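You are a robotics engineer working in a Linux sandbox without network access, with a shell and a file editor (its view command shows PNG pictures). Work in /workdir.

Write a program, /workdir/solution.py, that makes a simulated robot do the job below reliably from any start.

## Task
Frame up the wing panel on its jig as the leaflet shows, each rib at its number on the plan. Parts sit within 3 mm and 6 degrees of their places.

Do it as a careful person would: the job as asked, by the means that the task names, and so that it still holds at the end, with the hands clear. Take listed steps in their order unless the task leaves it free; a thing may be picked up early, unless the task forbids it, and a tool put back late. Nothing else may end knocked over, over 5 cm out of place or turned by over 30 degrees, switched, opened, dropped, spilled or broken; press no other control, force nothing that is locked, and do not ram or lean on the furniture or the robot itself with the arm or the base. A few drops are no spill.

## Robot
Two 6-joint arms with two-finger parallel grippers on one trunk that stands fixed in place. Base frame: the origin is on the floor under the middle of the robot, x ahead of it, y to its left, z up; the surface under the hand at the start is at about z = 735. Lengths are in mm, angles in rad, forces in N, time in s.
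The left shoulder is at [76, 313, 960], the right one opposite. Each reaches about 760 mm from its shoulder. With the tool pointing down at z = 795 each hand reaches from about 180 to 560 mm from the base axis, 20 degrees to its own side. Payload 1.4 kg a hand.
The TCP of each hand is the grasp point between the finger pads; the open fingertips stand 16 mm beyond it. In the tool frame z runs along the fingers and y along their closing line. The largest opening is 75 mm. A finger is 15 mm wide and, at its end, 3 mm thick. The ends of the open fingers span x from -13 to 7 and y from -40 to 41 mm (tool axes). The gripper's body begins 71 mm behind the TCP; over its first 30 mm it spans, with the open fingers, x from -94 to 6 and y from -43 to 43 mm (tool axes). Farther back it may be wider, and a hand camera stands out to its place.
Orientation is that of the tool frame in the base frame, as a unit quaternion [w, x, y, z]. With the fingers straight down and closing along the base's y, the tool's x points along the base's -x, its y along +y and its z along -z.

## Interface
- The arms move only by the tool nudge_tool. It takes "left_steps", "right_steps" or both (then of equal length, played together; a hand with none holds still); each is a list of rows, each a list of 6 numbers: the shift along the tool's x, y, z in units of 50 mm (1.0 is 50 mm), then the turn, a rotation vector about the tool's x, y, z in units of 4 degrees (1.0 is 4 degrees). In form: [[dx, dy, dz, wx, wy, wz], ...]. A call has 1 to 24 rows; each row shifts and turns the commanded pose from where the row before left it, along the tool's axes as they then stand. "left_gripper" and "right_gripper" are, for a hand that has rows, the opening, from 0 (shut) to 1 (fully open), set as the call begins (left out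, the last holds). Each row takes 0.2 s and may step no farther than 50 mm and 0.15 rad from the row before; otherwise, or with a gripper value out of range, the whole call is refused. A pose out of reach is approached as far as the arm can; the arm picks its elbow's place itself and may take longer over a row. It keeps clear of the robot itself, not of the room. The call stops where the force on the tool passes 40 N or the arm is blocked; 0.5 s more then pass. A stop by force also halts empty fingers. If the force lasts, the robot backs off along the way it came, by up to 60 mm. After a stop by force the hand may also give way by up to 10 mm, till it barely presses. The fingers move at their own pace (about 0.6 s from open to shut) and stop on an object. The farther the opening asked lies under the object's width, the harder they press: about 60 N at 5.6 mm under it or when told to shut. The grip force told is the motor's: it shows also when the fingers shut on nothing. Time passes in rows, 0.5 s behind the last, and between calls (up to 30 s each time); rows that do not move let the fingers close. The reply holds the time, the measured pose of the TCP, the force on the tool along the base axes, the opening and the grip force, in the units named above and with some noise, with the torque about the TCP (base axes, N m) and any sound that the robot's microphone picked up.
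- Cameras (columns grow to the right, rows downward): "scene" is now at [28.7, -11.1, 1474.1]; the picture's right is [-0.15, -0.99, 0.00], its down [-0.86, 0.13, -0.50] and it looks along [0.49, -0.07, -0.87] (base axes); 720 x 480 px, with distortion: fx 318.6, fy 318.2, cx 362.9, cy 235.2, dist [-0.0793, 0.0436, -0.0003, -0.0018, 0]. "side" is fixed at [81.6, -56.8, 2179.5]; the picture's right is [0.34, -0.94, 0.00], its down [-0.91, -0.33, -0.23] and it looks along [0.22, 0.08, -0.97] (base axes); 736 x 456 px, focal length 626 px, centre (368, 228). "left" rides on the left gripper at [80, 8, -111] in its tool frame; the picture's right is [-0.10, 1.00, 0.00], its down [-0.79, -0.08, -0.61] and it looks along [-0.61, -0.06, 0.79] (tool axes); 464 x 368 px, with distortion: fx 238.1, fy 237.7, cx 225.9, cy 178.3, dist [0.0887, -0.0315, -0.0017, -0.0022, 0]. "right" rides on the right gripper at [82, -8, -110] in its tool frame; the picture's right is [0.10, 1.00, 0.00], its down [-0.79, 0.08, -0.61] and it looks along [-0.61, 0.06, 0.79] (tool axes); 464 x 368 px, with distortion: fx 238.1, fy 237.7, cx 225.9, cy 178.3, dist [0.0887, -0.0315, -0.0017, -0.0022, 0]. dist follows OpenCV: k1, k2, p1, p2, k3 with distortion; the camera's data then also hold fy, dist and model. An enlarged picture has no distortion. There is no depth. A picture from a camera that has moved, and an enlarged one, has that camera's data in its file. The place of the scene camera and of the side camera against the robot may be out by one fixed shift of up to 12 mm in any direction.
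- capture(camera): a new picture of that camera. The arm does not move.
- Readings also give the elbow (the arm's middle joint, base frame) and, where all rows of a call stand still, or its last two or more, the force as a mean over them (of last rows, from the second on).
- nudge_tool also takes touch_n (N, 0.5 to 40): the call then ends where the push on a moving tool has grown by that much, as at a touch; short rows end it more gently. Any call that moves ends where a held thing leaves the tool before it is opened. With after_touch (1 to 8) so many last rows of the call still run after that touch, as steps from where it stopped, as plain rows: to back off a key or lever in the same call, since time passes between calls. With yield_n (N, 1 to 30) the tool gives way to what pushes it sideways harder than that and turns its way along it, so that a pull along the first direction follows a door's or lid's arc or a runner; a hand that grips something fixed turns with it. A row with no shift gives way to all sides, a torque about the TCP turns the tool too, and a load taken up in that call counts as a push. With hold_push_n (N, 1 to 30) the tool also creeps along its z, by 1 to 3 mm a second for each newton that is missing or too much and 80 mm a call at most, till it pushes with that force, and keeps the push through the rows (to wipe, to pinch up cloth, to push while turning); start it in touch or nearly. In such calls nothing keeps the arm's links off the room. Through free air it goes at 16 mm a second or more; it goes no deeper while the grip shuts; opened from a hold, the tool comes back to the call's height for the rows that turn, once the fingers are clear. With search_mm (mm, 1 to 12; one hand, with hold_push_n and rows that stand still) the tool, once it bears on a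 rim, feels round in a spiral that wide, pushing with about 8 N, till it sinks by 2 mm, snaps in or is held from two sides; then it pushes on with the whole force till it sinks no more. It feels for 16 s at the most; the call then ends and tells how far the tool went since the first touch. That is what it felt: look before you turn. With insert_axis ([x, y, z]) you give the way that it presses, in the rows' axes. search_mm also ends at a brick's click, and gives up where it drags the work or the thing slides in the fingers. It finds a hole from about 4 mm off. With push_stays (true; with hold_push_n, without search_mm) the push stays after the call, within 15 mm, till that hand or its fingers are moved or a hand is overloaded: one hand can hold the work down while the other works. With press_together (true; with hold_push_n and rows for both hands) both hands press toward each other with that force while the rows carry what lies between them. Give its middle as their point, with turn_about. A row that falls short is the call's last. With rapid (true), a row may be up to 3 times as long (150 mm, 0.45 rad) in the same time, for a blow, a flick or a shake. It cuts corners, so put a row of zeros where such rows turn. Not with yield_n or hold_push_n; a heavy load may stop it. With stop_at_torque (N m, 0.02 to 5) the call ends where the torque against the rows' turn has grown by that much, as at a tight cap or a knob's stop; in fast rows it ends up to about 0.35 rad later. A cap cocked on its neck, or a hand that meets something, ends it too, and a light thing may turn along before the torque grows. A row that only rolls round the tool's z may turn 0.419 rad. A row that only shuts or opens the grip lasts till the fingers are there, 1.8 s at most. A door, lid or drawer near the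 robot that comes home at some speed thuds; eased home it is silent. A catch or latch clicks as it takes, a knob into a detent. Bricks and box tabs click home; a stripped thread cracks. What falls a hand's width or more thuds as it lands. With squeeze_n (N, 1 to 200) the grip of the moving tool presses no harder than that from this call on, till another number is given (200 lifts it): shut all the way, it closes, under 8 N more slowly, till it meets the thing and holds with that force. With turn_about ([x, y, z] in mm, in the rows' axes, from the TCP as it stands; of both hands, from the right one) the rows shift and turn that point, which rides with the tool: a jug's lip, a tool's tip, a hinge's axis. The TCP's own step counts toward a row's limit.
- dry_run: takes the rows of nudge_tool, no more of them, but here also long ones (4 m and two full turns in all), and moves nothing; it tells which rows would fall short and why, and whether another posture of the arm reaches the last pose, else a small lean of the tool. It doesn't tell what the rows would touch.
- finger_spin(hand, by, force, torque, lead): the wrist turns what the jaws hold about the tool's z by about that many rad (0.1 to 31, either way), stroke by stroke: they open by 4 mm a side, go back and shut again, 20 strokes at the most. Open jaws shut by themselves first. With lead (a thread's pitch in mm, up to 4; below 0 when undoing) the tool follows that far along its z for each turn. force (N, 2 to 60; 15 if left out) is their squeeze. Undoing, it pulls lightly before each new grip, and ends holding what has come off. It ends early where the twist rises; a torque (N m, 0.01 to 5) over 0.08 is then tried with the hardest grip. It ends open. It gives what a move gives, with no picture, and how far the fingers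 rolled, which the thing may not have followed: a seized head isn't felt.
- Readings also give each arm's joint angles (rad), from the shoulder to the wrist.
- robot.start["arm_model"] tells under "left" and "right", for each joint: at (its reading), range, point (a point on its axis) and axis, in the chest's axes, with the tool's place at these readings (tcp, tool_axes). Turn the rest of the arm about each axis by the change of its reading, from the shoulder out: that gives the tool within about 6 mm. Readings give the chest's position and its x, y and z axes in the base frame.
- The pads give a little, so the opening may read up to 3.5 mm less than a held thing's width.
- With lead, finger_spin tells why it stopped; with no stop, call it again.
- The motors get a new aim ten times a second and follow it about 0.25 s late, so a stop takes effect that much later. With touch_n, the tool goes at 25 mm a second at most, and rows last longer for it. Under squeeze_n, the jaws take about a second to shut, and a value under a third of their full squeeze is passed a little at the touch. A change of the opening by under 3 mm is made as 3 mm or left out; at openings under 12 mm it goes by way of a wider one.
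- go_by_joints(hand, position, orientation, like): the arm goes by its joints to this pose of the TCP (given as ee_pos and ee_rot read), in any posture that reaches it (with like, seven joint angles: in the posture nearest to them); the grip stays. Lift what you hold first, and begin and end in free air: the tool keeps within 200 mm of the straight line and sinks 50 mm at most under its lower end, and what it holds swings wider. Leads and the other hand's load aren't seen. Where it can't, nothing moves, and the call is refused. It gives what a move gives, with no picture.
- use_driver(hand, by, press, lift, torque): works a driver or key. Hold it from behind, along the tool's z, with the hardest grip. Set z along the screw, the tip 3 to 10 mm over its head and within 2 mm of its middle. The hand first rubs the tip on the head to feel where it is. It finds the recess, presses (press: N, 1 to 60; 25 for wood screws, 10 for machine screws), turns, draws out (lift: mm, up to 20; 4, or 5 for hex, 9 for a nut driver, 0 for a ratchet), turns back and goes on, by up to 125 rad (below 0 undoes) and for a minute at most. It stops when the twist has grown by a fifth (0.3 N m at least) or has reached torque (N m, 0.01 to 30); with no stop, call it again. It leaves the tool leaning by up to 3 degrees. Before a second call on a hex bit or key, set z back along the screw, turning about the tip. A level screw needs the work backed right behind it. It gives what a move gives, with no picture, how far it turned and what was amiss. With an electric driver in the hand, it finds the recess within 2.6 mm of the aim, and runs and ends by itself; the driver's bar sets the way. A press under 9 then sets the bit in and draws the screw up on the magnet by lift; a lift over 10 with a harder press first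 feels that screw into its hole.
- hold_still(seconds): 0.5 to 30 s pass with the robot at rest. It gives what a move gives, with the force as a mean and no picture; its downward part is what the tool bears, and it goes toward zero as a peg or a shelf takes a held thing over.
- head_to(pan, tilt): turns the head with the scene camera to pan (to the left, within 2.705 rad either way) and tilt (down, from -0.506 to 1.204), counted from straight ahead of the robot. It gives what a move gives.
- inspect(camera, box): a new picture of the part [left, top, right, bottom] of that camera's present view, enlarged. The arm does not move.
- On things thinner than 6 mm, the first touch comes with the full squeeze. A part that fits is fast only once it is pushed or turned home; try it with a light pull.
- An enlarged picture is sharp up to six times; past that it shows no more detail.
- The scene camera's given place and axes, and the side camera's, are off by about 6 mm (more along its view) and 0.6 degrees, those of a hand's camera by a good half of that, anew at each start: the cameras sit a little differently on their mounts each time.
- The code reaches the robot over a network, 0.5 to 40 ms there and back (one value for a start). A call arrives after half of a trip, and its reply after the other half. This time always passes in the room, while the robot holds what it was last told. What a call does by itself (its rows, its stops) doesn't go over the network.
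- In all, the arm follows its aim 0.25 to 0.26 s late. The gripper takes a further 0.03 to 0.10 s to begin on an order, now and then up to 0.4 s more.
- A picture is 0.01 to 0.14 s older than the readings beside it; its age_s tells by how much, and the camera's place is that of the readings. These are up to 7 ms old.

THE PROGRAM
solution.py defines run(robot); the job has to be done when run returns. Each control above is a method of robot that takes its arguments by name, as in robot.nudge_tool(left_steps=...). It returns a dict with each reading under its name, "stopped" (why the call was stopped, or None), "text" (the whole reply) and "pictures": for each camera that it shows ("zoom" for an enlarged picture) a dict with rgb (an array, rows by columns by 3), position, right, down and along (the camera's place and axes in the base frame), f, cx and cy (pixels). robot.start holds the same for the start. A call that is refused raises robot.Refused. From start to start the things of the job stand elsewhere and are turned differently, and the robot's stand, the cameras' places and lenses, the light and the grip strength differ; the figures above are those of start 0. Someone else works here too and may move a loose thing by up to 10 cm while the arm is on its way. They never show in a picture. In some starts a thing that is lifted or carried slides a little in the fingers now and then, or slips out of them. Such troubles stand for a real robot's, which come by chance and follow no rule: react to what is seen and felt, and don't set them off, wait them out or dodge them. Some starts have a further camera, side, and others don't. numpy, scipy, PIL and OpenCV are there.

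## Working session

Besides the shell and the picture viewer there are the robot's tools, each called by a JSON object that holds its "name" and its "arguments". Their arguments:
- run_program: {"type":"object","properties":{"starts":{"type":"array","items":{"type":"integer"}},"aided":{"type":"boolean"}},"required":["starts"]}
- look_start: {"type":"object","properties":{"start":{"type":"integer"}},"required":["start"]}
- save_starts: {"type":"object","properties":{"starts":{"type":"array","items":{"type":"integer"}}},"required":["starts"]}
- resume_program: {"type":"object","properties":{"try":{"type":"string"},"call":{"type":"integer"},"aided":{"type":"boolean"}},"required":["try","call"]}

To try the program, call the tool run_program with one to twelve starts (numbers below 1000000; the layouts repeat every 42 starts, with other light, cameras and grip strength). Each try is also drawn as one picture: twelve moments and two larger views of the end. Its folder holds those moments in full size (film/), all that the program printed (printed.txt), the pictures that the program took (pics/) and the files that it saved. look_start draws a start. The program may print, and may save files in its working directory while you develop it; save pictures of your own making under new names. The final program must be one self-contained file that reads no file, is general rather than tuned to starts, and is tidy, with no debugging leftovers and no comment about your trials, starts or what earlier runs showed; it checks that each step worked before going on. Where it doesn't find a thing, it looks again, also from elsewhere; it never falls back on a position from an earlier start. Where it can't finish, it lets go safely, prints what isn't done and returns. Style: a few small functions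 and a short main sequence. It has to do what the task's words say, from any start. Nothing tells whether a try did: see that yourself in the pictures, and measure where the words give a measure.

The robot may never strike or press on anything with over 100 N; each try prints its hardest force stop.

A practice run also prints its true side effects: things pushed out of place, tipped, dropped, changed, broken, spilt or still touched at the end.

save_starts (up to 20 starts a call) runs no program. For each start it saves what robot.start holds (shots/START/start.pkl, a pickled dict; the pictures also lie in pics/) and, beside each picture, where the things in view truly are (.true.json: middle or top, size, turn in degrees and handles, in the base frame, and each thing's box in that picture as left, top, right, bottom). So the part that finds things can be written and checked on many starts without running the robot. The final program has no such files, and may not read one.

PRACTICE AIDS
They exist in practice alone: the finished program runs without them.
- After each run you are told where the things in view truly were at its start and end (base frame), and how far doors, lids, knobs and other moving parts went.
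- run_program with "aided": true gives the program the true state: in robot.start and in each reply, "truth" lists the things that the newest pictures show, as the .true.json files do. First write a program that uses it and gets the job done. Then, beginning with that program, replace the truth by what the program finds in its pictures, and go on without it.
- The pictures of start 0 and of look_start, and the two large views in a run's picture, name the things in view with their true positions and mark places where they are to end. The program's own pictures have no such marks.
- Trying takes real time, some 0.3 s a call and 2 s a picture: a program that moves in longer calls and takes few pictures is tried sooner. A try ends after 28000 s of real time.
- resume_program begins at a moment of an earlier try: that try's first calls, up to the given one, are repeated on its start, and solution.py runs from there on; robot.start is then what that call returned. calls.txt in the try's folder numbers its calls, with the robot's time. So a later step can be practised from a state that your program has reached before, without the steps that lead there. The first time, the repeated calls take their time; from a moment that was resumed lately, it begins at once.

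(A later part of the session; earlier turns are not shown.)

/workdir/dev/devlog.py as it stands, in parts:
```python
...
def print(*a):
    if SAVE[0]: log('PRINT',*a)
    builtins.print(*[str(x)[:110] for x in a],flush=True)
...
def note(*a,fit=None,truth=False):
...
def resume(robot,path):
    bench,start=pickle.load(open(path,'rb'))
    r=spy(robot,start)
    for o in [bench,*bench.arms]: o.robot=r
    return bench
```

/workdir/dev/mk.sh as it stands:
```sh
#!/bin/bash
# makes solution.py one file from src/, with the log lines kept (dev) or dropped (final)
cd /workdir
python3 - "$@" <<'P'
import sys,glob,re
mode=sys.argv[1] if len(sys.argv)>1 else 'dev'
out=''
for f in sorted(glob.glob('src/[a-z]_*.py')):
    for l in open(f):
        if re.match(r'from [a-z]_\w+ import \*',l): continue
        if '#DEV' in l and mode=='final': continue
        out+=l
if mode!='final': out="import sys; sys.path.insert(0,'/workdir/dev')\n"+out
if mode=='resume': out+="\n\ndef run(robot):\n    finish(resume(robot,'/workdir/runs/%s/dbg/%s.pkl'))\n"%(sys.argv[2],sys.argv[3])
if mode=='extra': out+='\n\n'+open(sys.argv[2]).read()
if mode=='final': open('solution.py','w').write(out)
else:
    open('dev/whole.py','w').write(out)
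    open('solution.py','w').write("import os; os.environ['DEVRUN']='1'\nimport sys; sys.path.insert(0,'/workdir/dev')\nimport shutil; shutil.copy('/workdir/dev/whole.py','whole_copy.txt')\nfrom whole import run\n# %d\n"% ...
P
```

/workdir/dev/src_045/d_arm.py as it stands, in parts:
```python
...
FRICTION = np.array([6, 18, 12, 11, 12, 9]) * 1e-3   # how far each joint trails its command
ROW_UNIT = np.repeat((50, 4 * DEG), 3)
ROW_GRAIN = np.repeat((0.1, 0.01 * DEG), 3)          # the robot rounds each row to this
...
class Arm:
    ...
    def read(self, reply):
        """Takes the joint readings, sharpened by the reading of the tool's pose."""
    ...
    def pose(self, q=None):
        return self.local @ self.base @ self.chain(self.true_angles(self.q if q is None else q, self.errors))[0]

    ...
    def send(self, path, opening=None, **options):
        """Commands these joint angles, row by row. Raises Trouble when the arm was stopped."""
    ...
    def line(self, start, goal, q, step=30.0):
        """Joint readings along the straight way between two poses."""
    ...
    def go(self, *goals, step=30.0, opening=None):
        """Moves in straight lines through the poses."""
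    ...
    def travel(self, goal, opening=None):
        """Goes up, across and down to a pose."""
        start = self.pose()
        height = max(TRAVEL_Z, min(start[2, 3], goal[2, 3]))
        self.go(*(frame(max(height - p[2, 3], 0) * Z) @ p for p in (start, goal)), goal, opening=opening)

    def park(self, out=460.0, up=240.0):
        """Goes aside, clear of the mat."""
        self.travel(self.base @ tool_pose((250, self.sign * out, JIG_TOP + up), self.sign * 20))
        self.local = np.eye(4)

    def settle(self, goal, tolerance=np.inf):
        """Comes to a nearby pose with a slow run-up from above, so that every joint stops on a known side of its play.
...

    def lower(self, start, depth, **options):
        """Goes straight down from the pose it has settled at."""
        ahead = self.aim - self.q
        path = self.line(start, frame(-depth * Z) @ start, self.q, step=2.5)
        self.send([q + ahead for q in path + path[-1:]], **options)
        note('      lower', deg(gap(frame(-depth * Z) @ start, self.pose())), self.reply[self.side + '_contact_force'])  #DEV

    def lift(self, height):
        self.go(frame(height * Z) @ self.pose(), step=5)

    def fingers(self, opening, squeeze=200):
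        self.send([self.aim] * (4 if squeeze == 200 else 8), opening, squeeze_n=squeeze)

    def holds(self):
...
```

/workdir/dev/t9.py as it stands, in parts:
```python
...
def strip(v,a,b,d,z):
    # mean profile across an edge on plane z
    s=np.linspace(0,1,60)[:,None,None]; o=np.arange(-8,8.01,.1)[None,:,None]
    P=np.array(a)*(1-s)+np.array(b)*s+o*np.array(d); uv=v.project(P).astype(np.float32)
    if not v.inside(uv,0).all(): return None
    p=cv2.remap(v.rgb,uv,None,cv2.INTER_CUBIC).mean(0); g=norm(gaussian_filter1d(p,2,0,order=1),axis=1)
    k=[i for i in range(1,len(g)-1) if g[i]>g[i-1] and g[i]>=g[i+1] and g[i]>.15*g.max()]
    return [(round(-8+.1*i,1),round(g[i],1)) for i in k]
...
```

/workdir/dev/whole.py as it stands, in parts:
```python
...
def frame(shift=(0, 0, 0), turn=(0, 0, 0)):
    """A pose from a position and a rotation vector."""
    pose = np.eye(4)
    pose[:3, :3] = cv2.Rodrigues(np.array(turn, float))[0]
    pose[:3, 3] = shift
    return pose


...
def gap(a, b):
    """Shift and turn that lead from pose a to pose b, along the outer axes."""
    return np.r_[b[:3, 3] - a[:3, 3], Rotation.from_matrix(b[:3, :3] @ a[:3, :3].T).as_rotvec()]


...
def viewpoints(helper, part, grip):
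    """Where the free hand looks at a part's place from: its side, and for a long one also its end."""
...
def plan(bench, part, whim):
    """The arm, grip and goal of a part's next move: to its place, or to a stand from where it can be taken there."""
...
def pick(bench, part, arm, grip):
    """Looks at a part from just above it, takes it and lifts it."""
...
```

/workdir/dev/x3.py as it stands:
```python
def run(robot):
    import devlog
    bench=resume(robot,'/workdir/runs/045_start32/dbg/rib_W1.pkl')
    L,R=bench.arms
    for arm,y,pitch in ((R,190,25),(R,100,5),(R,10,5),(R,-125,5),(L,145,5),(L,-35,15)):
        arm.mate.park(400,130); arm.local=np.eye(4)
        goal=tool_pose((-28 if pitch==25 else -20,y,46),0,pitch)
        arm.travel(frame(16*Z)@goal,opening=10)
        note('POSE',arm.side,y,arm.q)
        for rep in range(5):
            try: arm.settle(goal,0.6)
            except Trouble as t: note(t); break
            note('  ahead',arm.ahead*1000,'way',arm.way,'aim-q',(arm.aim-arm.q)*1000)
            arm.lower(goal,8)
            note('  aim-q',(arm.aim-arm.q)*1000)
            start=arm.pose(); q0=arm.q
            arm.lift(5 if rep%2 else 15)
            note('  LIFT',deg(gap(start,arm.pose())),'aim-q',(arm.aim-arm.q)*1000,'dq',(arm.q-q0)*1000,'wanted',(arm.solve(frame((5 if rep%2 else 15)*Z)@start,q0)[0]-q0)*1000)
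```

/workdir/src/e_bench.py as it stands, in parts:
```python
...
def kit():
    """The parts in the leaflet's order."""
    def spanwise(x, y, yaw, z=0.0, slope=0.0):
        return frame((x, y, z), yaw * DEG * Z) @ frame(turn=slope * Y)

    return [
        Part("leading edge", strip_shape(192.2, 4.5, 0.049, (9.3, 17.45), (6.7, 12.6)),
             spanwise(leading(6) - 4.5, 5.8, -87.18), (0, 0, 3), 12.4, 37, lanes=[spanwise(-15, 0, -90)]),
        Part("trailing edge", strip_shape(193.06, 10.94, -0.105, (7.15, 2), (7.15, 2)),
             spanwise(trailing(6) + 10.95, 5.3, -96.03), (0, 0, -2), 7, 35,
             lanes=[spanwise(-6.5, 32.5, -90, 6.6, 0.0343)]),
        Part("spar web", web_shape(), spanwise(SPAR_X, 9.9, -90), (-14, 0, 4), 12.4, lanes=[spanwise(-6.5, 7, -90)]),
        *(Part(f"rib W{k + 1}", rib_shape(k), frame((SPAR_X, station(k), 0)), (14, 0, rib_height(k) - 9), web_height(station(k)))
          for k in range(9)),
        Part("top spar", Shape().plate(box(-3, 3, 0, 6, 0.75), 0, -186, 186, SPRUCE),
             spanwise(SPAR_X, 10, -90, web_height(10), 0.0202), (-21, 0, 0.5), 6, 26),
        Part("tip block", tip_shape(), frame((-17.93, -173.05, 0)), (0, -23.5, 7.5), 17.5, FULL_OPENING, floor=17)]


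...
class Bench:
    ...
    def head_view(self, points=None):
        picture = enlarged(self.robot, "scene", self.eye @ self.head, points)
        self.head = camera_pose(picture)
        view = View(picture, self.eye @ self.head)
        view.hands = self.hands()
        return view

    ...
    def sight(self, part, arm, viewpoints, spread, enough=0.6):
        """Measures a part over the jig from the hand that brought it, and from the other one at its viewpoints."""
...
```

```bash
cd /workdir; cat > dev/r2.py <<'E'
import sys,re
for l in open(sys.argv[1]+'/log.txt'):
    if 'settle' in l or l.startswith('  aim-q'): continue
    l=re.sub(r'(-?\d+\.\d)\d*',r'\1',l) if 'POSE' not in l else l
    l=re.sub(' +',' ',l).rstrip()
    if 'lower' in l: l=' '.join(l.replace('[ ','[').split()[:4])
    if 'ahead' in l: l=l[:l.find('way')]
    print(l,end='\n' if 'LIFT' in l or 'POSE' in l else ' ')
E
d=$(ls -d runs/* | tail -1); echo $d; python3 dev/r2.py $d
```

```text
runs/052_start32
POSE right 190 [1.01 1. 0.93 0.99 1.99 0.89]
 ahead [ 5.1 25.3 14.7 -13.5 14.6 14.6]  lower [-0.0 0.4 0.4  LIFT [-1.5 -4.5 5.7 -0.9 0.7 -0.1] aim-q [ 5.3 -29.7 -23.9 13.5 10.2 8.3] dq [ -2.9 -4.7 -17.0 42.8 -1.5 0.0] wanted [ -0.0 -16.4 -28.9 45.4 -0.0 -0.0]
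 ahead [ 5.6 23.5 16.8 -15.8 14.7 14.9]  lower [-0.3 0.2 -0.6  LIFT [-1.1 -2.3 1.4 -0.6 0.3 0.0] aim-q [ 5.6 -24.0 -13.4 6.4 10.3 8.9] dq [-0.0 0.0 -7.2 19.2 1.6 -0.8] wanted [-0.0 -5.9 -8.8 14.7 -0.0 -0.0]
 ahead [ 5.3 24.7 14.4 -14.0 14.5 14.2]  lower [-0.1 0.8 0.9  LIFT [-0.8 -3.5 5.9 -1.1 0.6 -0.1 ] aim-q [ 5.1 -38.7 -5.9 3.1 11.2 8.6] dq [ -2.1 3.9 -34.6 53.1 0.5 -0.6] wanted [ -0.0 -16.7 -28.4 45.2 -0.0 -0.0]
 ahead [ 4.7 25.7 13.4 -12.3 14.5 13.6 ]  lower [-0.5 -0.1 0.7  TRUTH slotted spar web [358. -60. 772. -90. 3.] change [0. 0. 0. 0. 3.]  LIFT [-0.9 -2.6 0.0 -0.6 0.3 -0.0] aim-q [ 3.5 -21.4 -14.0 7.7 10.6 8.8] dq [-0.8 2.3 -6.6 17.9 1.3 -0.0] wanted [-0.0 -5.9 -8.8 14.7 -0.0 -0.0]
 TRUTH slotted spar web [358. -60. 772. -90. 0.] change [ 0. 0. 0. 0. -3.]  ahead [ 5.3 26.3 12.4 -12.3 15.3 14.9]  lower [0.3 -0.3 0.9  LIFT [-1.3 -3.0 5.8 -1.0 0.5 0. ] aim-q [ 5.8 -36.6 -10.6 7.7 10.1 9.4] dq [ -0.5 2.1 -30.1 48.6 1.6 -1.1 ] wanted [ -0.0 -16.5 -28.8 45.3 -0.0 -0.0]
POSE right 100 [0.78 0.94 1.05 1.13 1.69 0.72]
 ahead [ 5.0 23.0 14.5 -14.4 10.7 9.3]  lower [0.5 -0.2 0.4  LIFT [-2.5 -3.0 7.8 -0.8 0.8 0.0] aim-q [ 4.1 -32.3 -15.5 8.5 6.7 7.8] dq [ -0.9 -4.2 -22.6 47.3 -0.1 -1.3] wanted [ -0.1 -18.6 -26.1 44.8 -0.0 -0.1 ]
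 ahead [ 5.7 22.9 15.8 -14.5 10.8 10.8]  lower [-0.3 -0.3 -0.0  LIFT [-1.7 -1.4 2.4 -0.6 0.4 0.1] aim-q [ 4.4 -27.5 -5.1 -0.5 8.6 9.7] dq [ 1.3 2.9 -14.8 26.1 2.8 -0.9] wanted [-0.0 -6.5 -8.1 14.6 -0. -0.0]
 ahead [ 5.1 23.8 15.1 -13.6 11.7 11.6 ]  lower [0.7 0.3 0.7  LIFT [-2.1 -3.0 8.1 -0.7 0.7 -0.0] aim-q [ 5.4 -30.7 -17.3 10.3 9.1 8.4] dq [ -1.4 -5.6 -21.2 45.6 0.1 -0.1] wanted [ -0.1 -18.3 -26.5 44.9 -0.0 -0.1 ]
 ahead [ 5.3 23.8 15.2 -13.5 11.4 11.2]  lower [0.2 0.2 -0.2  LIFT [-1.2 -1.4 2.4 -0.6 0.3 0.1 ] aim-q [ 4.5 -26.5 -6.9 2.5 6.8 7.9] dq [ 0.9 2.0 -13.1 23.0 3.4 -1.1] wanted [-0.0 -6.5 -8.1 14.6 -0. -0.0]
 ahead [ 6.9 23.6 11.0 -10.9 12.3 10.8]  lower [0.5 0.0 2.1  LIFT [-2.8 -2.9 8.1 -0.9 0.9 0.0] aim-q [ 5.2 -34.3 -10.9 3.3 7.1 10.2] dq [ -0.3 -1.7 -28.0 52.8 -0.4 -1.8] wanted [ -0.1 -18.0 -27.0 45.1 -0.0 -0.1 ]
POSE right 10 [0.63 0.7 1.49 0.93 1.68 0.57]
 ahead [ 6.1 20.9 13.0 -14.2 11.2 10.6]  lower [0.8 0.9 0.3  LIFT [-3.2 -2.3 9.5 -0.7 0.4 0.1] aim-q [ 2.8 -25.9 -22.3 14.4 5.5 8.6] dq [ 2.4 -17.4 -10.0 42.5 6.4 -0.4] wanted [ -0.1 -25.4 -20.4 45.9 -0.0 -0.1]
 ahead [ 5.8 20.6 13.5 -14.7 11.2 10.4]  lower [0.2 1.0 0.1  LIFT [-1.2 -1.7 1.6 -0.4 0.4 -0.1] aim-q [ 3.7 -26.3 -12.5 8.8 8.7 7.4 ] dq [-1.2 -0.4 -5.8 17.3 1.8 1.2] wanted [-0.0 -8.7 -6.4 15.1 -0. -0.0]
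 ahead [ 5.5 20.9 11.9 -11.9 11.0 10.5]  lower [-0.3 0.3 1.2  LIFT [-1.5 -1.8 10.3 -0.5 0.6 -0.0] aim-q [ 3.8 -30.5 -11.3 8.2 9.2 7.2] dq [ -1.2 -12.8 -21.3 48.8 0.5 -1.1] wanted [ -0.1 -25.3 -20.6 46.0 -0.0 -0.1]
 ahead [ 5.1 20.5 15.5 -14.4 11.7 10.6]  lower [-0.3 -0.6 -0.0  LIFT [-0.2 -0.7 2.7 -0.3 0.3 -0.0] aim-q [ 5.1 -27.2 -6.0 5.8 9.3 9.4] dq [ -0.7 0.3 -12.2 20.3 0.8 -0.6] wanted [-0.0 -8.8 -6.3 15.2 -0. -0.0]
 ahead [ 6.1 20.5 15.2 -14.4 10.5 10.7 ]  lower [0.0 1.0 0.2  LIFT [-2.1 -2.5 9.6 -0.4 0.6 -0.0] aim-q [ 5.4 -28.1 -18.6 13.4 8.1 9.7] dq [ -1.9 -15.2 -13.8 43.5 0.1 -1.5] wanted [ -0.1 -25.4 -20.4 45.9 -0.0 -0.1]
POSE right -125 [0.33 0.49 1.83 0.78 1.66 0.27]
 ahead [ 6.0 19.2 13.5 -12.9 12.9 11.6]  lower [-0.0 -0.1 -0.5  LIFT [-2.3 -1.2 11.3 -0.2 0.4 0.0] aim-q [ 5.4 -25. -18.9 15.6 8.9 8.1] dq [ -0.2 -24.8 -12.3 46.6 2.0 -1.0] wanted [ -0.1 -31.8 -19.3 51.3 -0.0 -0.1]
 ahead [ 5.9 19.5 12.6 -11.7 12.9 11.6]  lower [0.0 -0.2 -0.2  LIFT [ 0.0 -0.6 3.7 -0.1 -0.2 0.0] aim-q [ 5.1 -18.0 -17.7 19.6 8.0 9.9] dq [ -0.1 -10.9 -0.3 8.3 3.0 -1.1] wanted [ -0.0 -10.8 -6.1 17. -0. -0.0]
 ahead [ 6.8 20.1 12.7 -12.2 13.9 12.2]  lower [-0.0 0.4 0.0  LIFT [-3.1 -1.2 11.4 -0.3 0.6 -0.0] aim-q [ 3.4 -24.9 -18.6 11.8 8.4 6.5] dq [ 0.5 -24.8 -12.9 50.5 3.0 1.5] wanted [ -0.1 -31.7 -19.5 51.4 -0.0 -0.1]
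 ahead [ 6.5 21.2 11.1 -11.1 14. 12.3 ]  lower [-0.8 0.0 -0.5  LIFT [-2.4 -1.6 2.4 -0.3 0.6 -0.0] aim-q [ 5.0 -24.0 -15.5 8.9 9.7 9.2] dq [-1.2 -4.8 -2.4 18.9 2.2 -0.4] wanted [ -0.0 -10.8 -6.0 16.9 -0. -0.0]
 ahead [ 6.8 20.5 11.9 -11.9 13.2 12.4]  lower [-0.0 -0.0 -0.5  LIFT [-3.0 -1.2 11.2 -0.2 0.5 -0.0] aim-q [ 5.3 -22.8 -22.5 17.2 8.5 8.2] dq [ -0.5 -26.9 -8.7 45.0 0.6 -0.0] wanted [ -0.1 -31.8 -19.3 51.2 -0.0 -0.1]
POSE left 145 [0.56 0.67 1.55 0.9 1.59 0.55]
 ahead [ 7.4 15.8 15.3 -15.0 16.9 11.6]  lower [0.5 0.7 0.9  LIFT [-2.8 2.4 10.5 0.5 0.7 0.0] aim-q [ 6.4 -26.6 -17.9 9.9 10.2 8.3] dq [ -0.6 -18.0 -13.8 47.5 1.7 -0.1] wanted [ -0.0 -26.6 -19.6 46.4 -0. -0.0]
 ahead [ 7.1 17.8 14.3 -15.2 13.2 9.3]  lower [-0.5 0.3 0.1  LIFT [-1.8 1.5 1.7 0.4 0.6 0.0] aim-q [ 6.3 -28.5 -8.9 3.8 9.0 5.2] dq [-0.5 1.3 -9.2 22.4 0.3 -0.2] wanted [-0.0 -9.2 -6.1 15.3 -0. -0.0]
 ahead [ 6.7 19.0 13.5 -14.1 12.6 9.5]  lower [-1.2 0.4 -0.1  LIFT [-2.0 1.6 11.1 0.2 0.5 0.1 ] aim-q [ 3.6 -25.0 -17.7 13.0 6.7 7.5] dq [ -1.5 -19.8 -13.6 44.4 -1.8 0.3] wanted [ -0.0 -26.9 -19.3 46.4 -0. -0.0]
 ahead [ 6.7 19.3 13.1 -13.6 12.1 8.5]  lower [-0.7 0.1 -0.8  LIFT [-2.7 1.0 1.8 0.3 0.7 -0.0] aim-q [ 4.3 -25.8 -13.6 7. 9.3 1.1 ] dq [ 0.6 -1.3 -4.3 19.3 -1.6 0.4 ] wanted [-0.0 -9.2 -6.0 15.3 -0. -0.0]
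 ahead [ 6.2 20.0 12.5 -12.8 11.7 8.3]  lower [-0.3 0.2 0.2  LIFT [-2.3 1.7 11.4 0.2 0.4 -0. ] aim-q [ 3.9 -22.1 -21.2 15.1 3.1 5.6] dq [ -0.6 -22.6 -10.2 42.2 -0.5 -0.7] wanted [ -0.0 -26.8 -19.5 46.4 -0. -0.0]
POSE left -35 [0.9 1.08 0.79 1.16 1.75 0.86]
 ahead [ 4.9 25.2 8.1 -9.1 11.6 10.4]  lower [-1.1 1.8 -2.1  LIFT [-1.1 1.8 8.9 0.6 0.5 -0.0] aim-q [ 6.0 -33.0 -6.0 5.3 11.7 8.0] dq [ -0.4 2.5 -41.4 53.6 0.2 -0.6 ] wanted [ -0.0 -12.5 -35.4 47.9 -0. -0.0]
 ahead [ 5.0 25.3 8.3 -9.0 12.0 10.1]  lower [0.2 -0.8 0.9  LIFT [-0.4 1.6 3.0 0.4 0.2 -0. ] aim-q [ 5.8 -16.1 -9.8 5.6 10.4 8.4] dq [ -0.7 0.3 -13.4 21.1 1.5 -1.0] wanted [ -0.0 -4.4 -11.2 15.7 -0. -0.0]
 ahead [ 7.3 26.3 5.8 -8.2 12.6 8.4]  lower [-1.0 0.7 -0.3  LIFT [-1.4 2.1 7.8 0.7 0.5 -0.0] aim-q [ 6.2 -32.8 -10.8 8.9 12.1 7.8] dq [ -0.4 2.6 -37.1 50.2 -0.3 -1.3] wanted [ -0.0 -12.2 -35.9 48.2 -0. -0.0]
 ahead [ 7.3 26.7 4.3 -7.3 13.8 11. ]  lower [-0.6 -0.1 0.1  LIFT [-0.7 1.7 0.4 0.3 0.1 0.2] aim-q [ 6.4 -8.2 -22.3 17.4 9.9 5.4] dq [-0.5 -0.8 -0.6 9.1 2.0 3.5] wanted [ -0.0 -4.5 -11.0 15.6 -0. -0.0]
 ahead [ 6.6 25.7 7.6 -8.8 13.2 10.9]  lower [-0.7 0.0 0.8  LIFT [-2.0 3.5 7.1 0.8 0.8 0.1] aim-q [ 5.7 -30.0 -18.8 9.3 12.3 7.0] dq [ -1.8 -0.2 -29.0 49.8 -1.6 1.5] wanted [ -0.0 -12.3 -35.8 48.2 -0. -0.0]
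```

```bash
cd /workdir; python3 - <<'E'
p='src/d_arm.py'; s=open(p).read()
s=s.replace('''ROW_UNIT = ''','''UPHILL = np.array([0, 16, 5, -2, 0, 0]) * 1e-3       # and how much farther where it lifts the outstretched arm
ROW_UNIT = ''',1)
s=s.replace('''    def lift(self, height):
        self.go(frame(height * Z) @ self.pose(), step=5)
''','''    def lift(self, height):
        """Goes straight up. The joints first take up their play, lest the tool veers and drags what it touches."""
        path = [self.q] + self.line(self.pose(), frame(height * Z) @ self.pose(), self.q, step=3.5)
        ahead = np.sign(path[1] - path[0]) * (FRICTION + UPHILL * np.sin(self.q[1])) * (0, 1, 1, 1, 0, 0)
        self.send([q + ahead for q in path[:1] + path + path[-1:]])
''')
open(p,'w').write(s)
E
sed -i 's/range(5)/range(6)/; s/5 if rep%2 else 15/(3,7,15)[rep%3]/g' dev/x3.py; dev/mk.sh extra dev/x3.py
```

```text
(no output)
```

{"name": "resume_program", "arguments": {"try": "045_start32", "call": 173, "aided": true}}

```text
start 32: the program ran to its end; ended at 917 s after 213 calls; force stops 0; side effects: none; picture: runs/053_start32/film.png
truly, at the start (base frame, mm): wing jig middle [393.0, -70.0, 761.0], turned -90.0 degrees; leading edge strip middle [580.0, -64.0, 767.0], turned -93.0 degrees; trailing edge strip middle [534.0, -64.0, 762.0], turned -84.0 degrees; slotted spar web middle [259.0, -60.0, 756.0], turned -90.0 degrees; numbered rib middle [361.0, -415.0, 759.0], turned -180.0 degrees; numbered rib middle [361.0, 282.0, 759.0], turned 180.0 degrees; numbered rib middle [473.0, -412.0, 758.0], turned 180.0 degrees; numbered rib middle [473.0, 284.0, 758.0], turned 180.0 degrees; numbered rib middle [305.0, -410.0, 758.0], turned -180.0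 degrees; numbered rib middle [305.0, 287.0, 757.0], turned -180.0 degrees; numbered rib middle [417.0, -407.0, 757.0], turned 180.0 degrees; numbered rib middle [417.0, 289.0, 756.0], turned 180.0 degrees; numbered rib middle [529.0, 290.0, 756.0], turned 180.0 degrees; top spar middle [227.0, -70.0, 762.0], turned -90.0 degrees; wing tip block middle [536.0, -384.0, 753.0], turned -4.0 degrees; green project board middle [405.0, -70.0, 747.0], turned -90.0 degrees
truly, at the end (base frame, mm): wing jig middle [393.0, -70.0, 761.0], turned -90.0 degrees; leading edge strip middle [312.0, -64.0, 771.0], turned -90.0 degrees; trailing edge strip middle [453.0, -63.0, 766.0], turned -90.0 degrees; slotted spar web middle [358.0, -60.0, 772.0], turned -90.0 degrees; numbered rib middle [361.0, -415.0, 759.0], turned 180.0 degrees; numbered rib middle [361.0, 282.0, 759.0], turned 180.0 degrees; numbered rib middle [473.0, -412.0, 758.0], turned 180.0 degrees; numbered rib middle [473.0, 284.0, 758.0], turned 180.0 degrees; numbered rib middle [305.0, -410.0, 758.0], turned 180.0 degrees; numbered rib middle [305.0, 287.0, 757.0], turned 180.0 degrees; numbered rib middle [417.0, -407.0, 757.0], turned 180.0 degrees; numbered rib middle [417.0, 289.0, 756.0], turned 180.0 degrees; numbered rib middle [529.0, 290.0, 756.0], turned 180.0 degrees; top spar middle [227.0, -70.0, 762.0], turned -90.0 degrees; wing tip block middle [536.0, -384.0, 753.0], turned -4.0 degrees; green project board middle [405.0, -70.0, 747.0], turned -90.0 degrees
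```

```bash
cd /workdir; d=$(ls -d runs/* | tail -1); echo $d; python3 dev/r2.py $d | sed 's/.*LIFT/LIFT/; s/ dq.*//'
```

```text
runs/053_start32
POSE right 190 [1.01 1.01 0.92 1. 1.99 0.89]
LIFT [ 1.8 0.6 3.8 0.3 -0.1 -0.0] aim-q [ 2.5 -29.9 -17.1 15.9 1.1 1.0]
LIFT [ 1.6 -0.7 5.2 -0. 0.1 -0.1] aim-q [ 3.9 -37.2 -12.4 9.9 2.0 0.5 ]
LIFT [ 0.9 -1.6 13.6 -0.1 0.1 -0.1] aim-q [ 3.6 -33.1 -18.7 10.0 1.6 1.3]
LIFT [ 0.8 -1.0 4.1 -0.0 0.1 -0.0] aim-q [ 3.1 -31.2 -12.0 2.2 2.4 1.1]
LIFT [ 1.0 -0.5 4.8 -0.1 0.1 -0.1] aim-q [ 2.6 -39.6 -9.2 6.8 1.2 -0.2]
LIFT [ 0.8 -1.7 13.2 -0.1 0.1 -0.1] aim-q [ 3.5 -32.9 -20.4 11.5 1.1 1.3]
POSE right 100 [0.78 0.94 1.05 1.13 1.69 0.73]
LIFT [ 0.0 -0.8 1.7 -0.0 0.2 -0.0] aim-q [ 2.2 -35.6 -13.3 6.4 2.4 1.4]
LIFT [ 0.2 -1.8 5.9 -0.1 0.2 -0.1 ] aim-q [ 3.4 -31.7 -19.8 9.7 1.3 1.6]
LIFT [ 0.2 -1.2 13.8 -0.0 0.1 -0.1] aim-q [ 2.9 -31.8 -20.1 11.4 1.8 0.8 ]
LIFT [ 0.1 -0.8 1.5 -0.0 0.2 -0.0] aim-q [ 2.3 -35.6 -14.0 7.6 2.3 0.9 ]
LIFT [ 0.9 -0.5 6.2 -0.0 0.1 -0.1 ] aim-q [ 2.6 -36.1 -10.1 6.1 1.6 0.7]
LIFT [ 0.4 -1.2 15.3 -0.0 0.1 -0.0] aim-q [ 2.6 -30.9 -15.4 6.2 0.0 1.7]
POSE right 10 [0.63 0.7 1.49 0.93 1.68 0.57]
LIFT [ 0. -1.1 3.0 -0.2 0.2 -0.0] aim-q [ 1.8 -30.7 -12.1 3.5 -0.8 1.7]
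LIFT [ 0.6 -0.3 6.7 0.0 0.1 -0.0] aim-q [ 2.3 -32.2 -10.6 6.4 1.8 1.0]
LIFT [ 1.0 -0.3 14.7 -0.1 0.1 -0.0] aim-q [ 2.0 -34.8 -6.1 3.2 0.0 1.4]
LIFT [-0.9 -1.3 3.6 -0.1 0.2 -0.0] aim-q [ 1.7 -26.8 -16.2 3.3 0.9 0.6]
LIFT [ 0.5 -0.7 6.5 -0.0 0.2 -0.0] aim-q [ 2.5 -33.3 -9.7 4.5 1.2 1.6]
LIFT [ 0.2 -0.8 14.7 -0.0 0.2 -0.0] aim-q [ 2.7 -31.6 -11.8 5.1 2.1 1.1]
POSE right -125 [0.33 0.48 1.84 0.78 1.66 0.27]
LIFT [-0.1 -0.7 2.5 -0.0 0.2 -0.0] aim-q [ 2.0 -29.9 -11.3 5.8 0.3 0.9]
LIFT [-0.3 -0.4 6.7 -0.0 0.2 0.0] aim-q [ 0.9 -28.3 -12.7 6.5 0.4 1.3]
LIFT [ 0.2 -0.6 14.7 -0.0 0.2 -0. ] aim-q [ 1.7 -30.9 -8.5 3.7 0.0 1.6]
LIFT [-0.2 -0.8 2.3 -0.0 0.3 -0.0] aim-q [ 2.4 -30.3 -11.5 5.9 1.5 2.0]
LIFT [-0.2 -0.4 7.1 0.0 0.2 -0.1 ] aim-q [ 1.7 -27.4 -12.2 5.4 1.4 -0.2]
LIFT [-0.3 -0.6 14.7 -0.0 0.2 -0.0] aim-q [ 2.1 -28.7 -12.3 6. 1.2 0.8]
POSE left 145 [0.56 0.68 1.55 0.91 1.59 0.55]
LIFT [ 0.6 0.3 3.9 -0.1 0.0 0.0] aim-q [ 2.6 -27.6 -12.3 6.2 2.4 1.3 ]
LIFT [ 1.0 -0.3 6.6 -0.1 -0.0 0.1 ] aim-q [ 1.6 -31.4 -11.4 10.3 1.9 -0.2]
LIFT [-0.2 0.8 15. -0.1 0.0 0.1] aim-q [ 2.3 -25.1 -21.1 13.1 2.2 0.2]
LIFT [ 0.2 0.6 1.7 -0.1 0.1 0.1] aim-q [ 2.8 -31.2 -16.5 12.6 3.1 0.4]
LIFT [-0.4 0.6 7.2 -0.1 0.0 0.0] aim-q [ 1.6 -24.5 -21.3 13.0 2.2 0.9]
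LIFT [ 1.1 0.1 15.2 -0.1 0.0 0.1] aim-q [ 2.9 -30.3 -11.1 8.1 2.6 0.4]
POSE left -35 [0.9 1.1 0.75 1.19 1.75 0.86]
LIFT [0.0 0.1 2.3 0. 0.1 0.0] aim-q [ 0.8 -34.7 -14.3 7.9 1.5 -0.6]
LIFT [ 0.6 0.0 6.6 0.0 0.0 -0.0] aim-q [ 1.4 -37.2 -8.3 5.0 1.4 1.6]
LIFT [ 0.3 0.0 13.7 0.0 0.1 0.0] aim-q [ 1.0 -36.7 -12.8 8.7 1.3 0.4]
LIFT [ 0.4 0.1 2.4 -0.0 0.0 0.0] aim-q [ 1.4 -33.7 -16.2 10.3 1.9 0.7]
LIFT [ 1.8 -0.9 6.4 -0.2 0.0 0.2] aim-q [ 2.7 -43.1 2.4 2.7 2.9 -1.6]
LIFT [ 0.0 0.5 14.2 -0.1 0.0 -0.0] aim-q [ 1.2 -27.9 -28.3 17.9 1.7 1.6]
```

```bash
cd /workdir; python3 - <<'E'
p='src/d_arm.py'; s=open(p).read()
s=s.replace('''        ahead = np.sign(path[1] - path[0]) * (FRICTION + UPHILL * np.sin(self.q[1])) * (0, 1, 1, 1, 0, 0)
''','''        ahead = np.clip(self.aim - self.q, -FRICTION, FRICTION)
        ahead[1:4] = (np.sign(path[1] - path[0]) * (FRICTION + UPHILL * np.sin(self.q[1])))[1:4]
''')
open(p,'w').write(s)
p='src/e_bench.py'; s=open(p).read()
s=s.replace('frame((-17.93, -173.05, 0))','frame((-17.6, -173.5, 0))')
open(p,'w').write(s)
E
cat > dev/x3.py <<'E'
def run(robot):
    import devlog
    bench=resume(robot,'/workdir/runs/045_start32/dbg/rib_W1.pkl')
    devlog.CUR[0]='rib1'
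    part=bench.parts[3]
    arm, grip, goal = plan(bench, part, 0)
    arm.mate.park(400, 130)
    arm.local = np.eye(4)
    pick(bench, part, arm, grip)
    posts = viewpoints(arm.mate, part, arm.grip)
    def above(height,off=(0,0)): return frame((*off,height)) @ part.place @ inv(arm.grip)
    def state(tag):
        note('STATE',tag,deg(gap(part.place,arm.pose()@arm.grip)),arm.reply[arm.side+'_contact_force'])
    hover=part.entry+2.5
    arm.travel(above(hover+16))
    for k,off in enumerate([(1.8,0),(1.5,1.5),(-1.8,0),(0,-1.8),(0,1.8),(2,-1),(-1.5,-1.5),(1.5,1),(-1.5,1.5),(2.2,0),(1.2,-1.5),(0,0)]):
        try:
            arm.settle(above(hover+4),2.5)
            bench.sight(part, arm, posts, [3,1,3,2,2,1], 1)
            arm.settle(above(hover,off),0.6)
            arm.lower(above(hover,off),hover+4)
            state('lowered %s'%(off,)); bench.sight(part, arm, posts, [1.5, 1, 2, 1.5, 1.5, 0.5])
        except Trouble as t: note('STATE',t)
        arm.lift(part.entry+3); state('lifted'); bench.head_view(); note('STATE web',devlog.SEEN['slotted spar web'])
E
dev/mk.sh extra dev/x3.py
```

```text
(no output)
```

{"name": "resume_program", "arguments": {"try": "045_start32", "call": 173, "aided": true}}

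```text
start 32: the program ran to its end; ended at 703 s after 154 calls; force stops 0; side effects: wp rib1 is still touched; picture: runs/054_start32/film.png
truly, at the start (base frame, mm): wing jig middle [393.0, -70.0, 761.0], turned -90.0 degrees; leading edge strip middle [580.0, -64.0, 767.0], turned -93.0 degrees; trailing edge strip middle [534.0, -64.0, 762.0], turned -84.0 degrees; slotted spar web middle [259.0, -60.0, 756.0], turned -90.0 degrees; numbered rib middle [361.0, -415.0, 759.0], turned -180.0 degrees; numbered rib middle [361.0, 282.0, 759.0], turned 180.0 degrees; numbered rib middle [473.0, -412.0, 758.0], turned 180.0 degrees; numbered rib middle [473.0, 284.0, 758.0], turned 180.0 degrees; numbered rib middle [305.0, -410.0, 758.0], turned -180.0 degrees; numbered rib middle [305.0, 287.0, 757.0], turned -180.0 degrees; numbered rib middle [417.0, -407.0, 757.0], turned 180.0 degrees; numbered rib middle [417.0, 289.0, 756.0], turned 180.0 degrees; numbered rib middle [529.0, 290.0, 756.0], turned 180.0 degrees; top spar middle [227.0, -70.0, 762.0], turned -90.0 degrees; wing tip block middle [536.0, -384.0, 753.0], turned -4.0 degrees; green project board middle [405.0, -70.0, 747.0], turned -90.0 degrees
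truly, at the end (base frame, mm): wing jig middle [393.0, -70.0, 761.0], turned -90.0 degrees; leading edge strip middle [313.0, -64.0, 771.0], turned -90.0 degrees; trailing edge strip middle [454.0, -63.0, 766.0], turned -90.0 degrees; slotted spar web middle [346.0, -59.0, 772.0], turned -95.0 degrees; numbered rib middle [388.0, 119.0, 804.0], turned -92.0 degrees; numbered rib middle [361.0, 282.0, 759.0], turned 180.0 degrees; numbered rib middle [473.0, -412.0, 758.0], turned 180.0 degrees; numbered rib middle [473.0, 284.0, 758.0], turned 180.0 degrees; numbered rib middle [305.0, -410.0, 758.0], turned 180.0 degrees; numbered rib middle [305.0, 287.0, 757.0], turned 180.0 degrees; numbered rib middle [417.0, -407.0, 757.0], turned 180.0 degrees; numbered rib middle [417.0, 289.0, 756.0], turned 180.0 degrees; numbered rib middle [529.0, 290.0, 756.0], turned 180.0 degrees; top spar middle [227.0, -70.0, 762.0], turned -90.0 degrees; wing tip block middle [536.0, -384.0, 753.0], turned -4.0 degrees; green project board middle [405.0, -70.0, 747.0], turned -90.0 degrees
```

```bash
cd /workdir; d=$(ls -d runs/* | tail -1); echo $d; grep -E "STATE|TRUTH|STOP|SHORT|  at " $d/log.txt | sed 's/  */ /g' | cut -c1-150
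```

```text
runs/054_start32
 TRUTH slotted spar web [358. -60. 772. -90. 2.] change [0. 0. 0. 0. 2.]
 at [ 0.1 -4.83 20.47 0.02 -0.2 1.7 ] true [ -9. 184. 29. -89. 1.]
 TRUTH slotted spar web [358. -60. 772. -90. 0.] change [ 0. 0. 0. 0. -2.]
 TRUTH slotted spar web [359. -59. 772. -90. 6.] change [1. 1. 0. 0. 6.]
STATE lowered (1.8, 0) [ 2.57 -1.59 10.12 -0.67 -0.94 -0.38] [0. 3.2 9.5] 
 at [ 1.15 -0.67 10.03 0.48 -1.8 -0.41] true [ -7. 188. 23. -91. 2.]
 TRUTH slotted spar web [358. -60. 772. -90. 0.] change [-1. -1. -1. 0. -6.]
STATE lifted [ 1.71 -1.18 31.01 0.4 -1.83 -0.52] [-0.4 -0.7 -4. ] 
STATE web [358. -60. 772. -90. 0.] 
 at [ 1.68 -1.93 26.02 -1.2 0.56 -0.15] true [ -6. 187. 37. -91. 2.]
STATE lowered (1.5, 1.5) [ 0.42 1.28 7.53 -0.09 0.01 0.05] [ 0.1 -0.6 6.9] 
 at [ 1.11 1.48 7.73 0.9 0.37 -0.1 ] true [ -7. 190. 20. -91. 1.]
STATE lifted [ 2.67 1.9 29.57 1.06 -0.01 -0.23] [ 0.9 0.4 -3.3] 
STATE web [358. -60. 772. -90. 0.] 
 at [-0.34 -0.73 26.2 -0.9 0.13 -0.33] true [ -9. 188. 38. -91. 2.]
STATE lowered (-1.8, 0) [ 2.31 0.94 8. -0.33 -1.28 -0.44] [-1.4 -2.1 7.1] 
 at [ 3.62 1.09 9.04 0.4 -0.03 -0.2 ] true [ -5. 190. 21. -91. 1.]
STATE lifted [ 5.15 0.78 30.17 0.64 -0.17 -0.27] [ 0.4 -2.2 -4.8] 
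STATE web [358. -59. 772. -90. 0.] 
 at [-0.69 -0.81 23.73 -2.34 0.37 -1.25] true [ -9. 189. 36. -91. 2.]
STATE lowered (0, -1.8) [ 0.03 -0.92 -0.26 -0.03 -0.25 -0. ] [0.7 1.1 5.4] 
 at [ 0.47 -0.27 0.21 0.31 -0.26 0.21] true [ -8. 190. 13. -90. 1.]
STATE lifted [ 1.26 -0.85 21.19 0.35 -0.22 -0.1 ] [ 0.1 -1.4 -4.4] 
STATE web [358. -60. 772. -90. 0.] 
 at [-0.74 1.01 26.56 0.07 -0.31 1.35] true [ -9. 190. 38. -90. 0.]
STATE lowered (0, 1.8) [ 0.35 3.11 8.72 0.09 -0.43 -0.08] [0.7 1.8 7.9] 
 at [ 0.98 3.04 8.87 2.18 -0.41 -0.42] true [ -7. 192. 21. -91. 0.]
STATE lifted [ 0.95 1.8 28.26 2.25 -0.51 -0.37] [ 0.3 -0.3 -4.9] 
STATE web [358. -59. 772. -90. 0.] 
 at [-0.98 -0.91 26.5 -2.06 0.44 -1.14] true [ -9. 189. 38. -91. 2.]
STATE lowered (2, -1) [ 5.27 0.02 7.69 -0.13 -1.64 -0.3 ] [0.2 0. 7.5] 
 at [ 5.37 -0.15 8.53 -0.39 0.58 -0.29] true [ -3. 190. 21. -90. 1.]
STATE lifted [ 5.68 -0.35 29.17 -0.19 0.87 -0.32] [ 0.6 -1.4 -4.6] 
STATE web [358. -60. 772. -90. 0.] 
 at [-0.74 1.75 26.6 0.28 -0.21 1.55] true [ -9. 191. 38. -90. 0.]
STATE lowered (-1.5, -1.5) [ 0.74 -0.55 10.01 -0.2 -1.6 -0.22] [-1.4 -1. 6.9] 
 at [ 1.08 -0.44 10.22 1.08 -1.52 -1.22] true [ -7. 188. 23. -92. 1.]
 TRUTH slotted spar web [358. -60. 772. -90. 0.] change [ 0. 0. 0. 0. -2.]
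STATE lifted [ 2.09 0.25 30.75 1.43 -1.35 -1.23] [-0.2 -2.1 -3.7] 
STATE web [358. -60. 772. -90. 0.] 
 at [-0.29 -0.48 26.51 -0.63 0.88 -0.86] true [ -8. 190. 38. -91. 1.]
STATE lowered (1.5, 1) [ 0.11 -0.31 -0.06 -0.58 0.03 -0.02] [2. 3.9 5.7] 
 at [ 0.6 0.05 -0.12 -1.57 -0.11 0.64] true [ -7. 191. 12. -90. 1.]
 TRUTH slotted spar web [358. -60. 772. -90. 2.] change [ 0. -1. 0. 0. 2.]
STATE lifted [ 0.45 -1.3 19.87 -2.05 0.1 0.48] [ 0.5 -1.2 -3.5] 
STATE web [358. -60. 772. -90. 2.] 
 at [-1.21 -1.14 24.69 0.81 0.66 -0.9 ] true [ -9. 189. 37. -91. 1.]
 TRUTH slotted spar web [358. -59. 772. -90. 0.] change [ 0. 1. 0. 0. -2.]
STATE lowered (-1.5, 1.5) [-0.82 -0.33 0.66 -0.63 -0.54 -0.3 ] [0.5 1.2 5.6] 
 at [ 0.07 0.17 0.73 -2.09 -0.99 0.82] true [ -8. 191. 13. -90. 1.]
STATE lifted [ 0.27 -1.02 21.62 -2.31 -0.88 0.85] [-0.1 -1.4 -4.1] 
STATE web [358. -60. 772. -90. 0.] 
 at [-1.41 -1.99 24.26 0.38 0.48 -0.7 ] true [-10. 188. 37. -90. 1.]
 TRUTH slotted spar web [359. -59. 778. -90. 18.] change [ 1. 1. 6. 0. 18.]
STATE lowered (2.2, 0) [ 6.64 2. 17.49 0.3 -1.43 -0.43] [-1.7 -1.1 10.1] 
 at [ 7.95 2.34 18.56 0.74 -1.54 -0.21] true [ 0. 193. 32. -90. 2.]
 TRUTH slotted spar web [345. -59. 772. -95. 0.] change [-13. 0. -7. -4. -18.]
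STATE lifted [ 8.49 0.34 38.81 0.42 -1.57 -0.19] [ 0.4 -1.1 -4.6] 
STATE web [345. -59. 772. -95. 0.] 
 at [-1.17 2.08 23.02 0.23 -0.47 1.84] true [ -9. 190. 34. -90. 0.]
 TRUTH slotted spar web [346. -59. 772. -95. 5.] change [1. 0. 0. 0. 5.]
STATE lowered (1.2, -1.5) [ 2.65 -0.29 7.87 0.25 -1.25 -0.22] [-1.3 -1.4 6.2] 
 at [ 2.87 -1.26 10.27 0.15 -1.06 -1.72] true [ -5. 188. 23. -92. 1.]
 TRUTH slotted spar web [345. -59. 772. -95. 0.] change [-1. 0. 0. 0. -5.]
STATE lifted [ 4.08 -2.01 30.3 -0.1 -1.16 -1.73] [-0.9 -0.8 -4.2] 
STATE web [345. -59. 772. -95. 0.] 
 at [-0.5 1.08 25.72 0.21 -0.11 1.36] true [ -8. 190. 37. -90. 1.]
STATE lowered (0, 0) [ 3.19 1.92 8.44 -0.15 -1.41 -0.48] [-0.8 0.3 8.3] 
 at [ 3.86 1.98 8.78 1.97 -1.09 -0.64] true [ -4. 190. 22. -92. 1.]
STATE lifted [ 5.35 1.06 29.6 1.94 -1.09 -0.76] [ 1.3 -2.1 -4.8] 
STATE web [346. -59. 772. -95. 0.] 
```

```bash
cd /workdir; python3 - <<'E'
p='src/d_arm.py'; s=open(p).read()
old=s[s.index('    def lower('):s.index('    def lift(')]
new='''    def lower(self, start, depth, **options):
        """Goes straight down from the pose it has settled at, but not on against a catch: that would lever things aside."""
        ahead = self.aim - self.q
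        path = self.line(start, frame(-depth * Z) @ start, self.q, step=2.5)
        for stage in np.array_split(path, (len(path) + 2) // 3):
            self.send(stage + ahead, **options)
            note('      lower', deg(gap(self.pose(stage[-1]), self.pose())), self.reply[self.side + '_contact_force'])  #DEV
            if gap(self.pose(stage[-1]), self.pose())[2] > 3.5:
                return

'''
s=s.replace(old,new)
open(p,'w').write(s)
E
grep -n "lower(" src/*.py; sed -i 's/(2.2,0),(1.2,-1.5),(0,0)\]/(2.2,0),(1.2,-1.5),(0,0),(2.5,0),(0,0),(-2.5,0),(0,0),(2.2,1),(0,0),(0,0),(0,0)]/' dev/x3.py; dev/mk.sh extra dev/x3.py
```

```text
src/d_arm.py:213:    def lower(self, start, depth, **options):
src/f_job.py:150:    arm.lower(hover, 10)
src/f_job.py:168:    arm.lower(above(hover), hover - drop + (4 if drop < 3 else 1))
src/f_job.py:225:                arm.lower(arm.pose(), carry(arm.pose(), FINGERTIPS)[2] - MAT_Z, touch_n=8)
```

{"name": "resume_program", "arguments": {"try": "045_start32", "call": 173, "aided": true}}

```text
start 32: the program ran to its end; ended at 1036 s after 329 calls; force stops 0; side effects: wp rib1 is still touched; picture: runs/055_start32/film.png
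truly, at the start (base frame, mm): wing jig middle [393.0, -70.0, 761.0], turned -90.0 degrees; leading edge strip middle [580.0, -64.0, 767.0], turned -93.0 degrees; trailing edge strip middle [534.0, -64.0, 762.0], turned -84.0 degrees; slotted spar web middle [259.0, -60.0, 756.0], turned -90.0 degrees; numbered rib middle [361.0, -415.0, 759.0], turned -180.0 degrees; numbered rib middle [361.0, 282.0, 759.0], turned 180.0 degrees; numbered rib middle [473.0, -412.0, 758.0], turned 180.0 degrees; numbered rib middle [473.0, 284.0, 758.0], turned 180.0 degrees; numbered rib middle [305.0, -410.0, 758.0], turned -180.0 degrees; numbered rib middle [305.0, 287.0, 757.0], turned -180.0 degrees; numbered rib middle [417.0, -407.0, 757.0], turned 180.0 degrees; numbered rib middle [417.0, 289.0, 756.0], turned 180.0 degrees; numbered rib middle [529.0, 290.0, 756.0], turned 180.0 degrees; top spar middle [227.0, -70.0, 762.0], turned -90.0 degrees; wing tip block middle [536.0, -384.0, 753.0], turned -4.0 degrees; green project board middle [405.0, -70.0, 747.0], turned -90.0 degrees
truly, at the end (base frame, mm): wing jig middle [393.0, -70.0, 761.0], turned -90.0 degrees; leading edge strip middle [312.0, -63.0, 771.0], turned -90.0 degrees; trailing edge strip middle [454.0, -63.0, 766.0], turned -90.0 degrees; slotted spar web middle [358.0, -60.0, 772.0], turned -90.0 degrees; numbered rib middle [385.0, 120.0, 795.0], turned -90.0 degrees; numbered rib middle [361.0, 282.0, 759.0], turned 180.0 degrees; numbered rib middle [473.0, -412.0, 758.0], turned 180.0 degrees; numbered rib middle [473.0, 284.0, 758.0], turned 180.0 degrees; numbered rib middle [305.0, -410.0, 758.0], turned 180.0 degrees; numbered rib middle [305.0, 287.0, 757.0], turned 180.0 degrees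; numbered rib middle [417.0, -407.0, 757.0], turned 180.0 degrees; numbered rib middle [417.0, 289.0, 756.0], turned 180.0 degrees; numbered rib middle [529.0, 290.0, 756.0], turned 180.0 degrees; top spar middle [227.0, -70.0, 762.0], turned -90.0 degrees; wing tip block middle [536.0, -384.0, 753.0], turned -4.0 degrees; green project board middle [405.0, -70.0, 747.0], turned -90.0 degrees
```

```bash
cd /workdir; cat > dev/r3.py <<'E'
import sys,re
o=''
for l in open(sys.argv[1]+'/log.txt'):
    l=re.sub(r'(-?\d+\.\d)\d*',r'\1',l); l=re.sub(' +',' ',l).replace('[ ','[').strip()
    if l.startswith('lower'): o+=' '+' '.join(l.split()[1:4])+']'
    elif l.startswith('STATE lowered'): o+=' => '+' '.join(l.split()[2:7])+']'
    elif l.startswith('TRUTH'): o+=' {'+l.split()[1][:4]+l[l.find('change')+6:]+'}'
    elif l.startswith('STATE web'): print(o,'|',l[6:]); o=''
    elif re.match('STOP|SHORT|STATE the',l): o+=' '+l[:80]
E
d=$(ls -d runs/* | tail -1); echo $d; python3 dev/r3.py $d
```

```text
runs/055_start32
 [-0.0 0.7 -0.1] [-0.6 1.4 1.2] [-1.0 1.3 7.3] => (1.8, 0) [0.7 1.3 7.8] | web [358. -60. 772. -90. 0.]
 [-1.0 -0.3 -0.1] {slot [1. 0. 0. 0. 7.]} [0.1 0.6 4.5] => (1.5, 1.5) [1.7 2.2 11.9] {slot [-1. 0. 0. 0. -7.]} | web [358. -60. 772. -90. 0.]
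 [-0.0 0.6 -0.0] [-0.4 -0.2 -1.7] [0.0 0.3 1.0] [-0.0 0.4 1.6] => (-1.8, 0) [-1.8 0.2 -2.4] | web [358. -60. 772. -90. 0.]
 [-0.4 -0.6 -0.0] [0.2 -0. 3.3] [0.4 0.3 9.5] => (0, -1.8) [0.9 -1.6 10.0] {slot [0. 0. 0. 0. -2.]} | web [358. -60. 772. -90. 0.]
 [-0.6 -0.8 -0.3] [-0.8 -1.2 0.2] [-0.2 -1.4 0.4] [-0.5 -1.4 3.5] => (0, 1.8) [-0.3 0.0 -0.5] | web [358. -60. 772. -90. 0.]
 [-0.1 -0.0 1.6] [0.2 0.8 1.9] [-0.0 0.9 7.8] => (2, -1) [1.9 -0.0 8.4] | web [358. -60. 772. -90. 0.]
 {slot [1. 0. 1. 0. 9.]} [1.6 -0.7 3.7] => (-1.5, -1.5) [0.4 -2.2 17.9] {slot [-1. 0. -1. 0. -9.]} | web [358. -60. 772. -90. 0.]
 [-0.3 -0.4 1.1] [-0.5 -0.7 0.7] [-1.4 -0.7 -0.4] [-1.4 -0.7 3.8] => (1.5, 1) [0.0 0.0 -0.1] | web [358. -59. 772. -90. 0.]
 {slot [1. 0. 1. 0. 7.]} [1.0 0.2 3.9] => (-1.5, 1.5) [-0.1 1.6 18.1] {slot [-1. 0. -1. 0. -7.]} | web [358. -59. 772. -90. 0.]
 [-0.1 0.0 0.6] [-0.2 0.1 1.5] [-0.5 0.3 8.1] => (2.2, 0) [1.8 0.4 8.6] | web [358. -59. 772. -90. 0.]
 {slot [1. 0. 0. 0. 4.]} [0.0 -0.2 0.5] {slot [0. 0. 0. 0. 2.]} [-0.2 0.0 3.9] => (1.2, -1.5) [1.0 -1.5 11.4] {slot [-1. 0. 0. 0. -6.]} | web [358. -60. 772. -90. 0.]
 [0.1 0.6 1.1] [-0.0 0.2 0.9] [-0.7 -0.8 -0.3] [-0.8 -0.8 4.0] => (0, 0) [-0.7 -0.8 -0.0] | web [358. -60. 772. -90. 0.]
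 [0.2 0.3 0.2] [0.0 0.1 1.2] [-0.3 0.3 7.9] => (2.5, 0) [2.3 0.2 8.5] | web [358. -60. 772. -90. 0.]
 [0.5 0.9 0.3] {slot [1. 0. 0. 0. 2.]} [0.5 1.2 2.7] [0.8 0.7 8.9] => (0, 0) [1.4 0.4 9.4] {slot [-1. 1. 0. 0. -4.]} | web [358. -59. 772. -90. 0.]
 [-0.1 -0.6 2.5] {lead [0. 1. 1. 0. 4.]} [0.4 0.0 8.5] => (-2.5, 0) [-1.8 0.0 16.] {lead [-1. 0. -1. 0. -5.]} | web [358. -59. 772. -90. 0.]
 [0.2 -0.0 0.9] [0. -0.1 3.9] => (0, 0) [0.1 -0.2 11.3] | web [358. -59. 772. -90. 0.]
 [-0.4 -0.4 0.5] [0.2 0.1 1.2] [-0.0 0.1 7.8] => (2.2, 1) [2.2 1.1 8.4] | web [358. -59. 772. -90. 0.]
 {slot [0. 0. 0. 0. 2.]} {slot [0. 0. 0. 0. -2.]} [0.4 0.4 1.1] [0.4 0.3 1.6] [-0.1 0.3 1.2] [-0.3 0.2 4.1] => (0, 0) [-0.2 0.0 0.1] | web [358. -60. 772. -90. 0.]
 [-0.0 1.1 0.4] [-0.8 0.0 0.8] [-1.0 -0.1 0.6] [-0.8 -0.0 4.4] => (0, 0) [-0.7 -0.1 0.4] | web [358. -60. 772. -90. 0.]
 [0.3 0.8 1.6] [-0.3 0.9 2.2] [-0.0 0.0 1.9] [-0.0 0.0 4.1] => (0, 0) [0.1 0.0 0.1] | web [358. -60. 772. -90. 0.]
```

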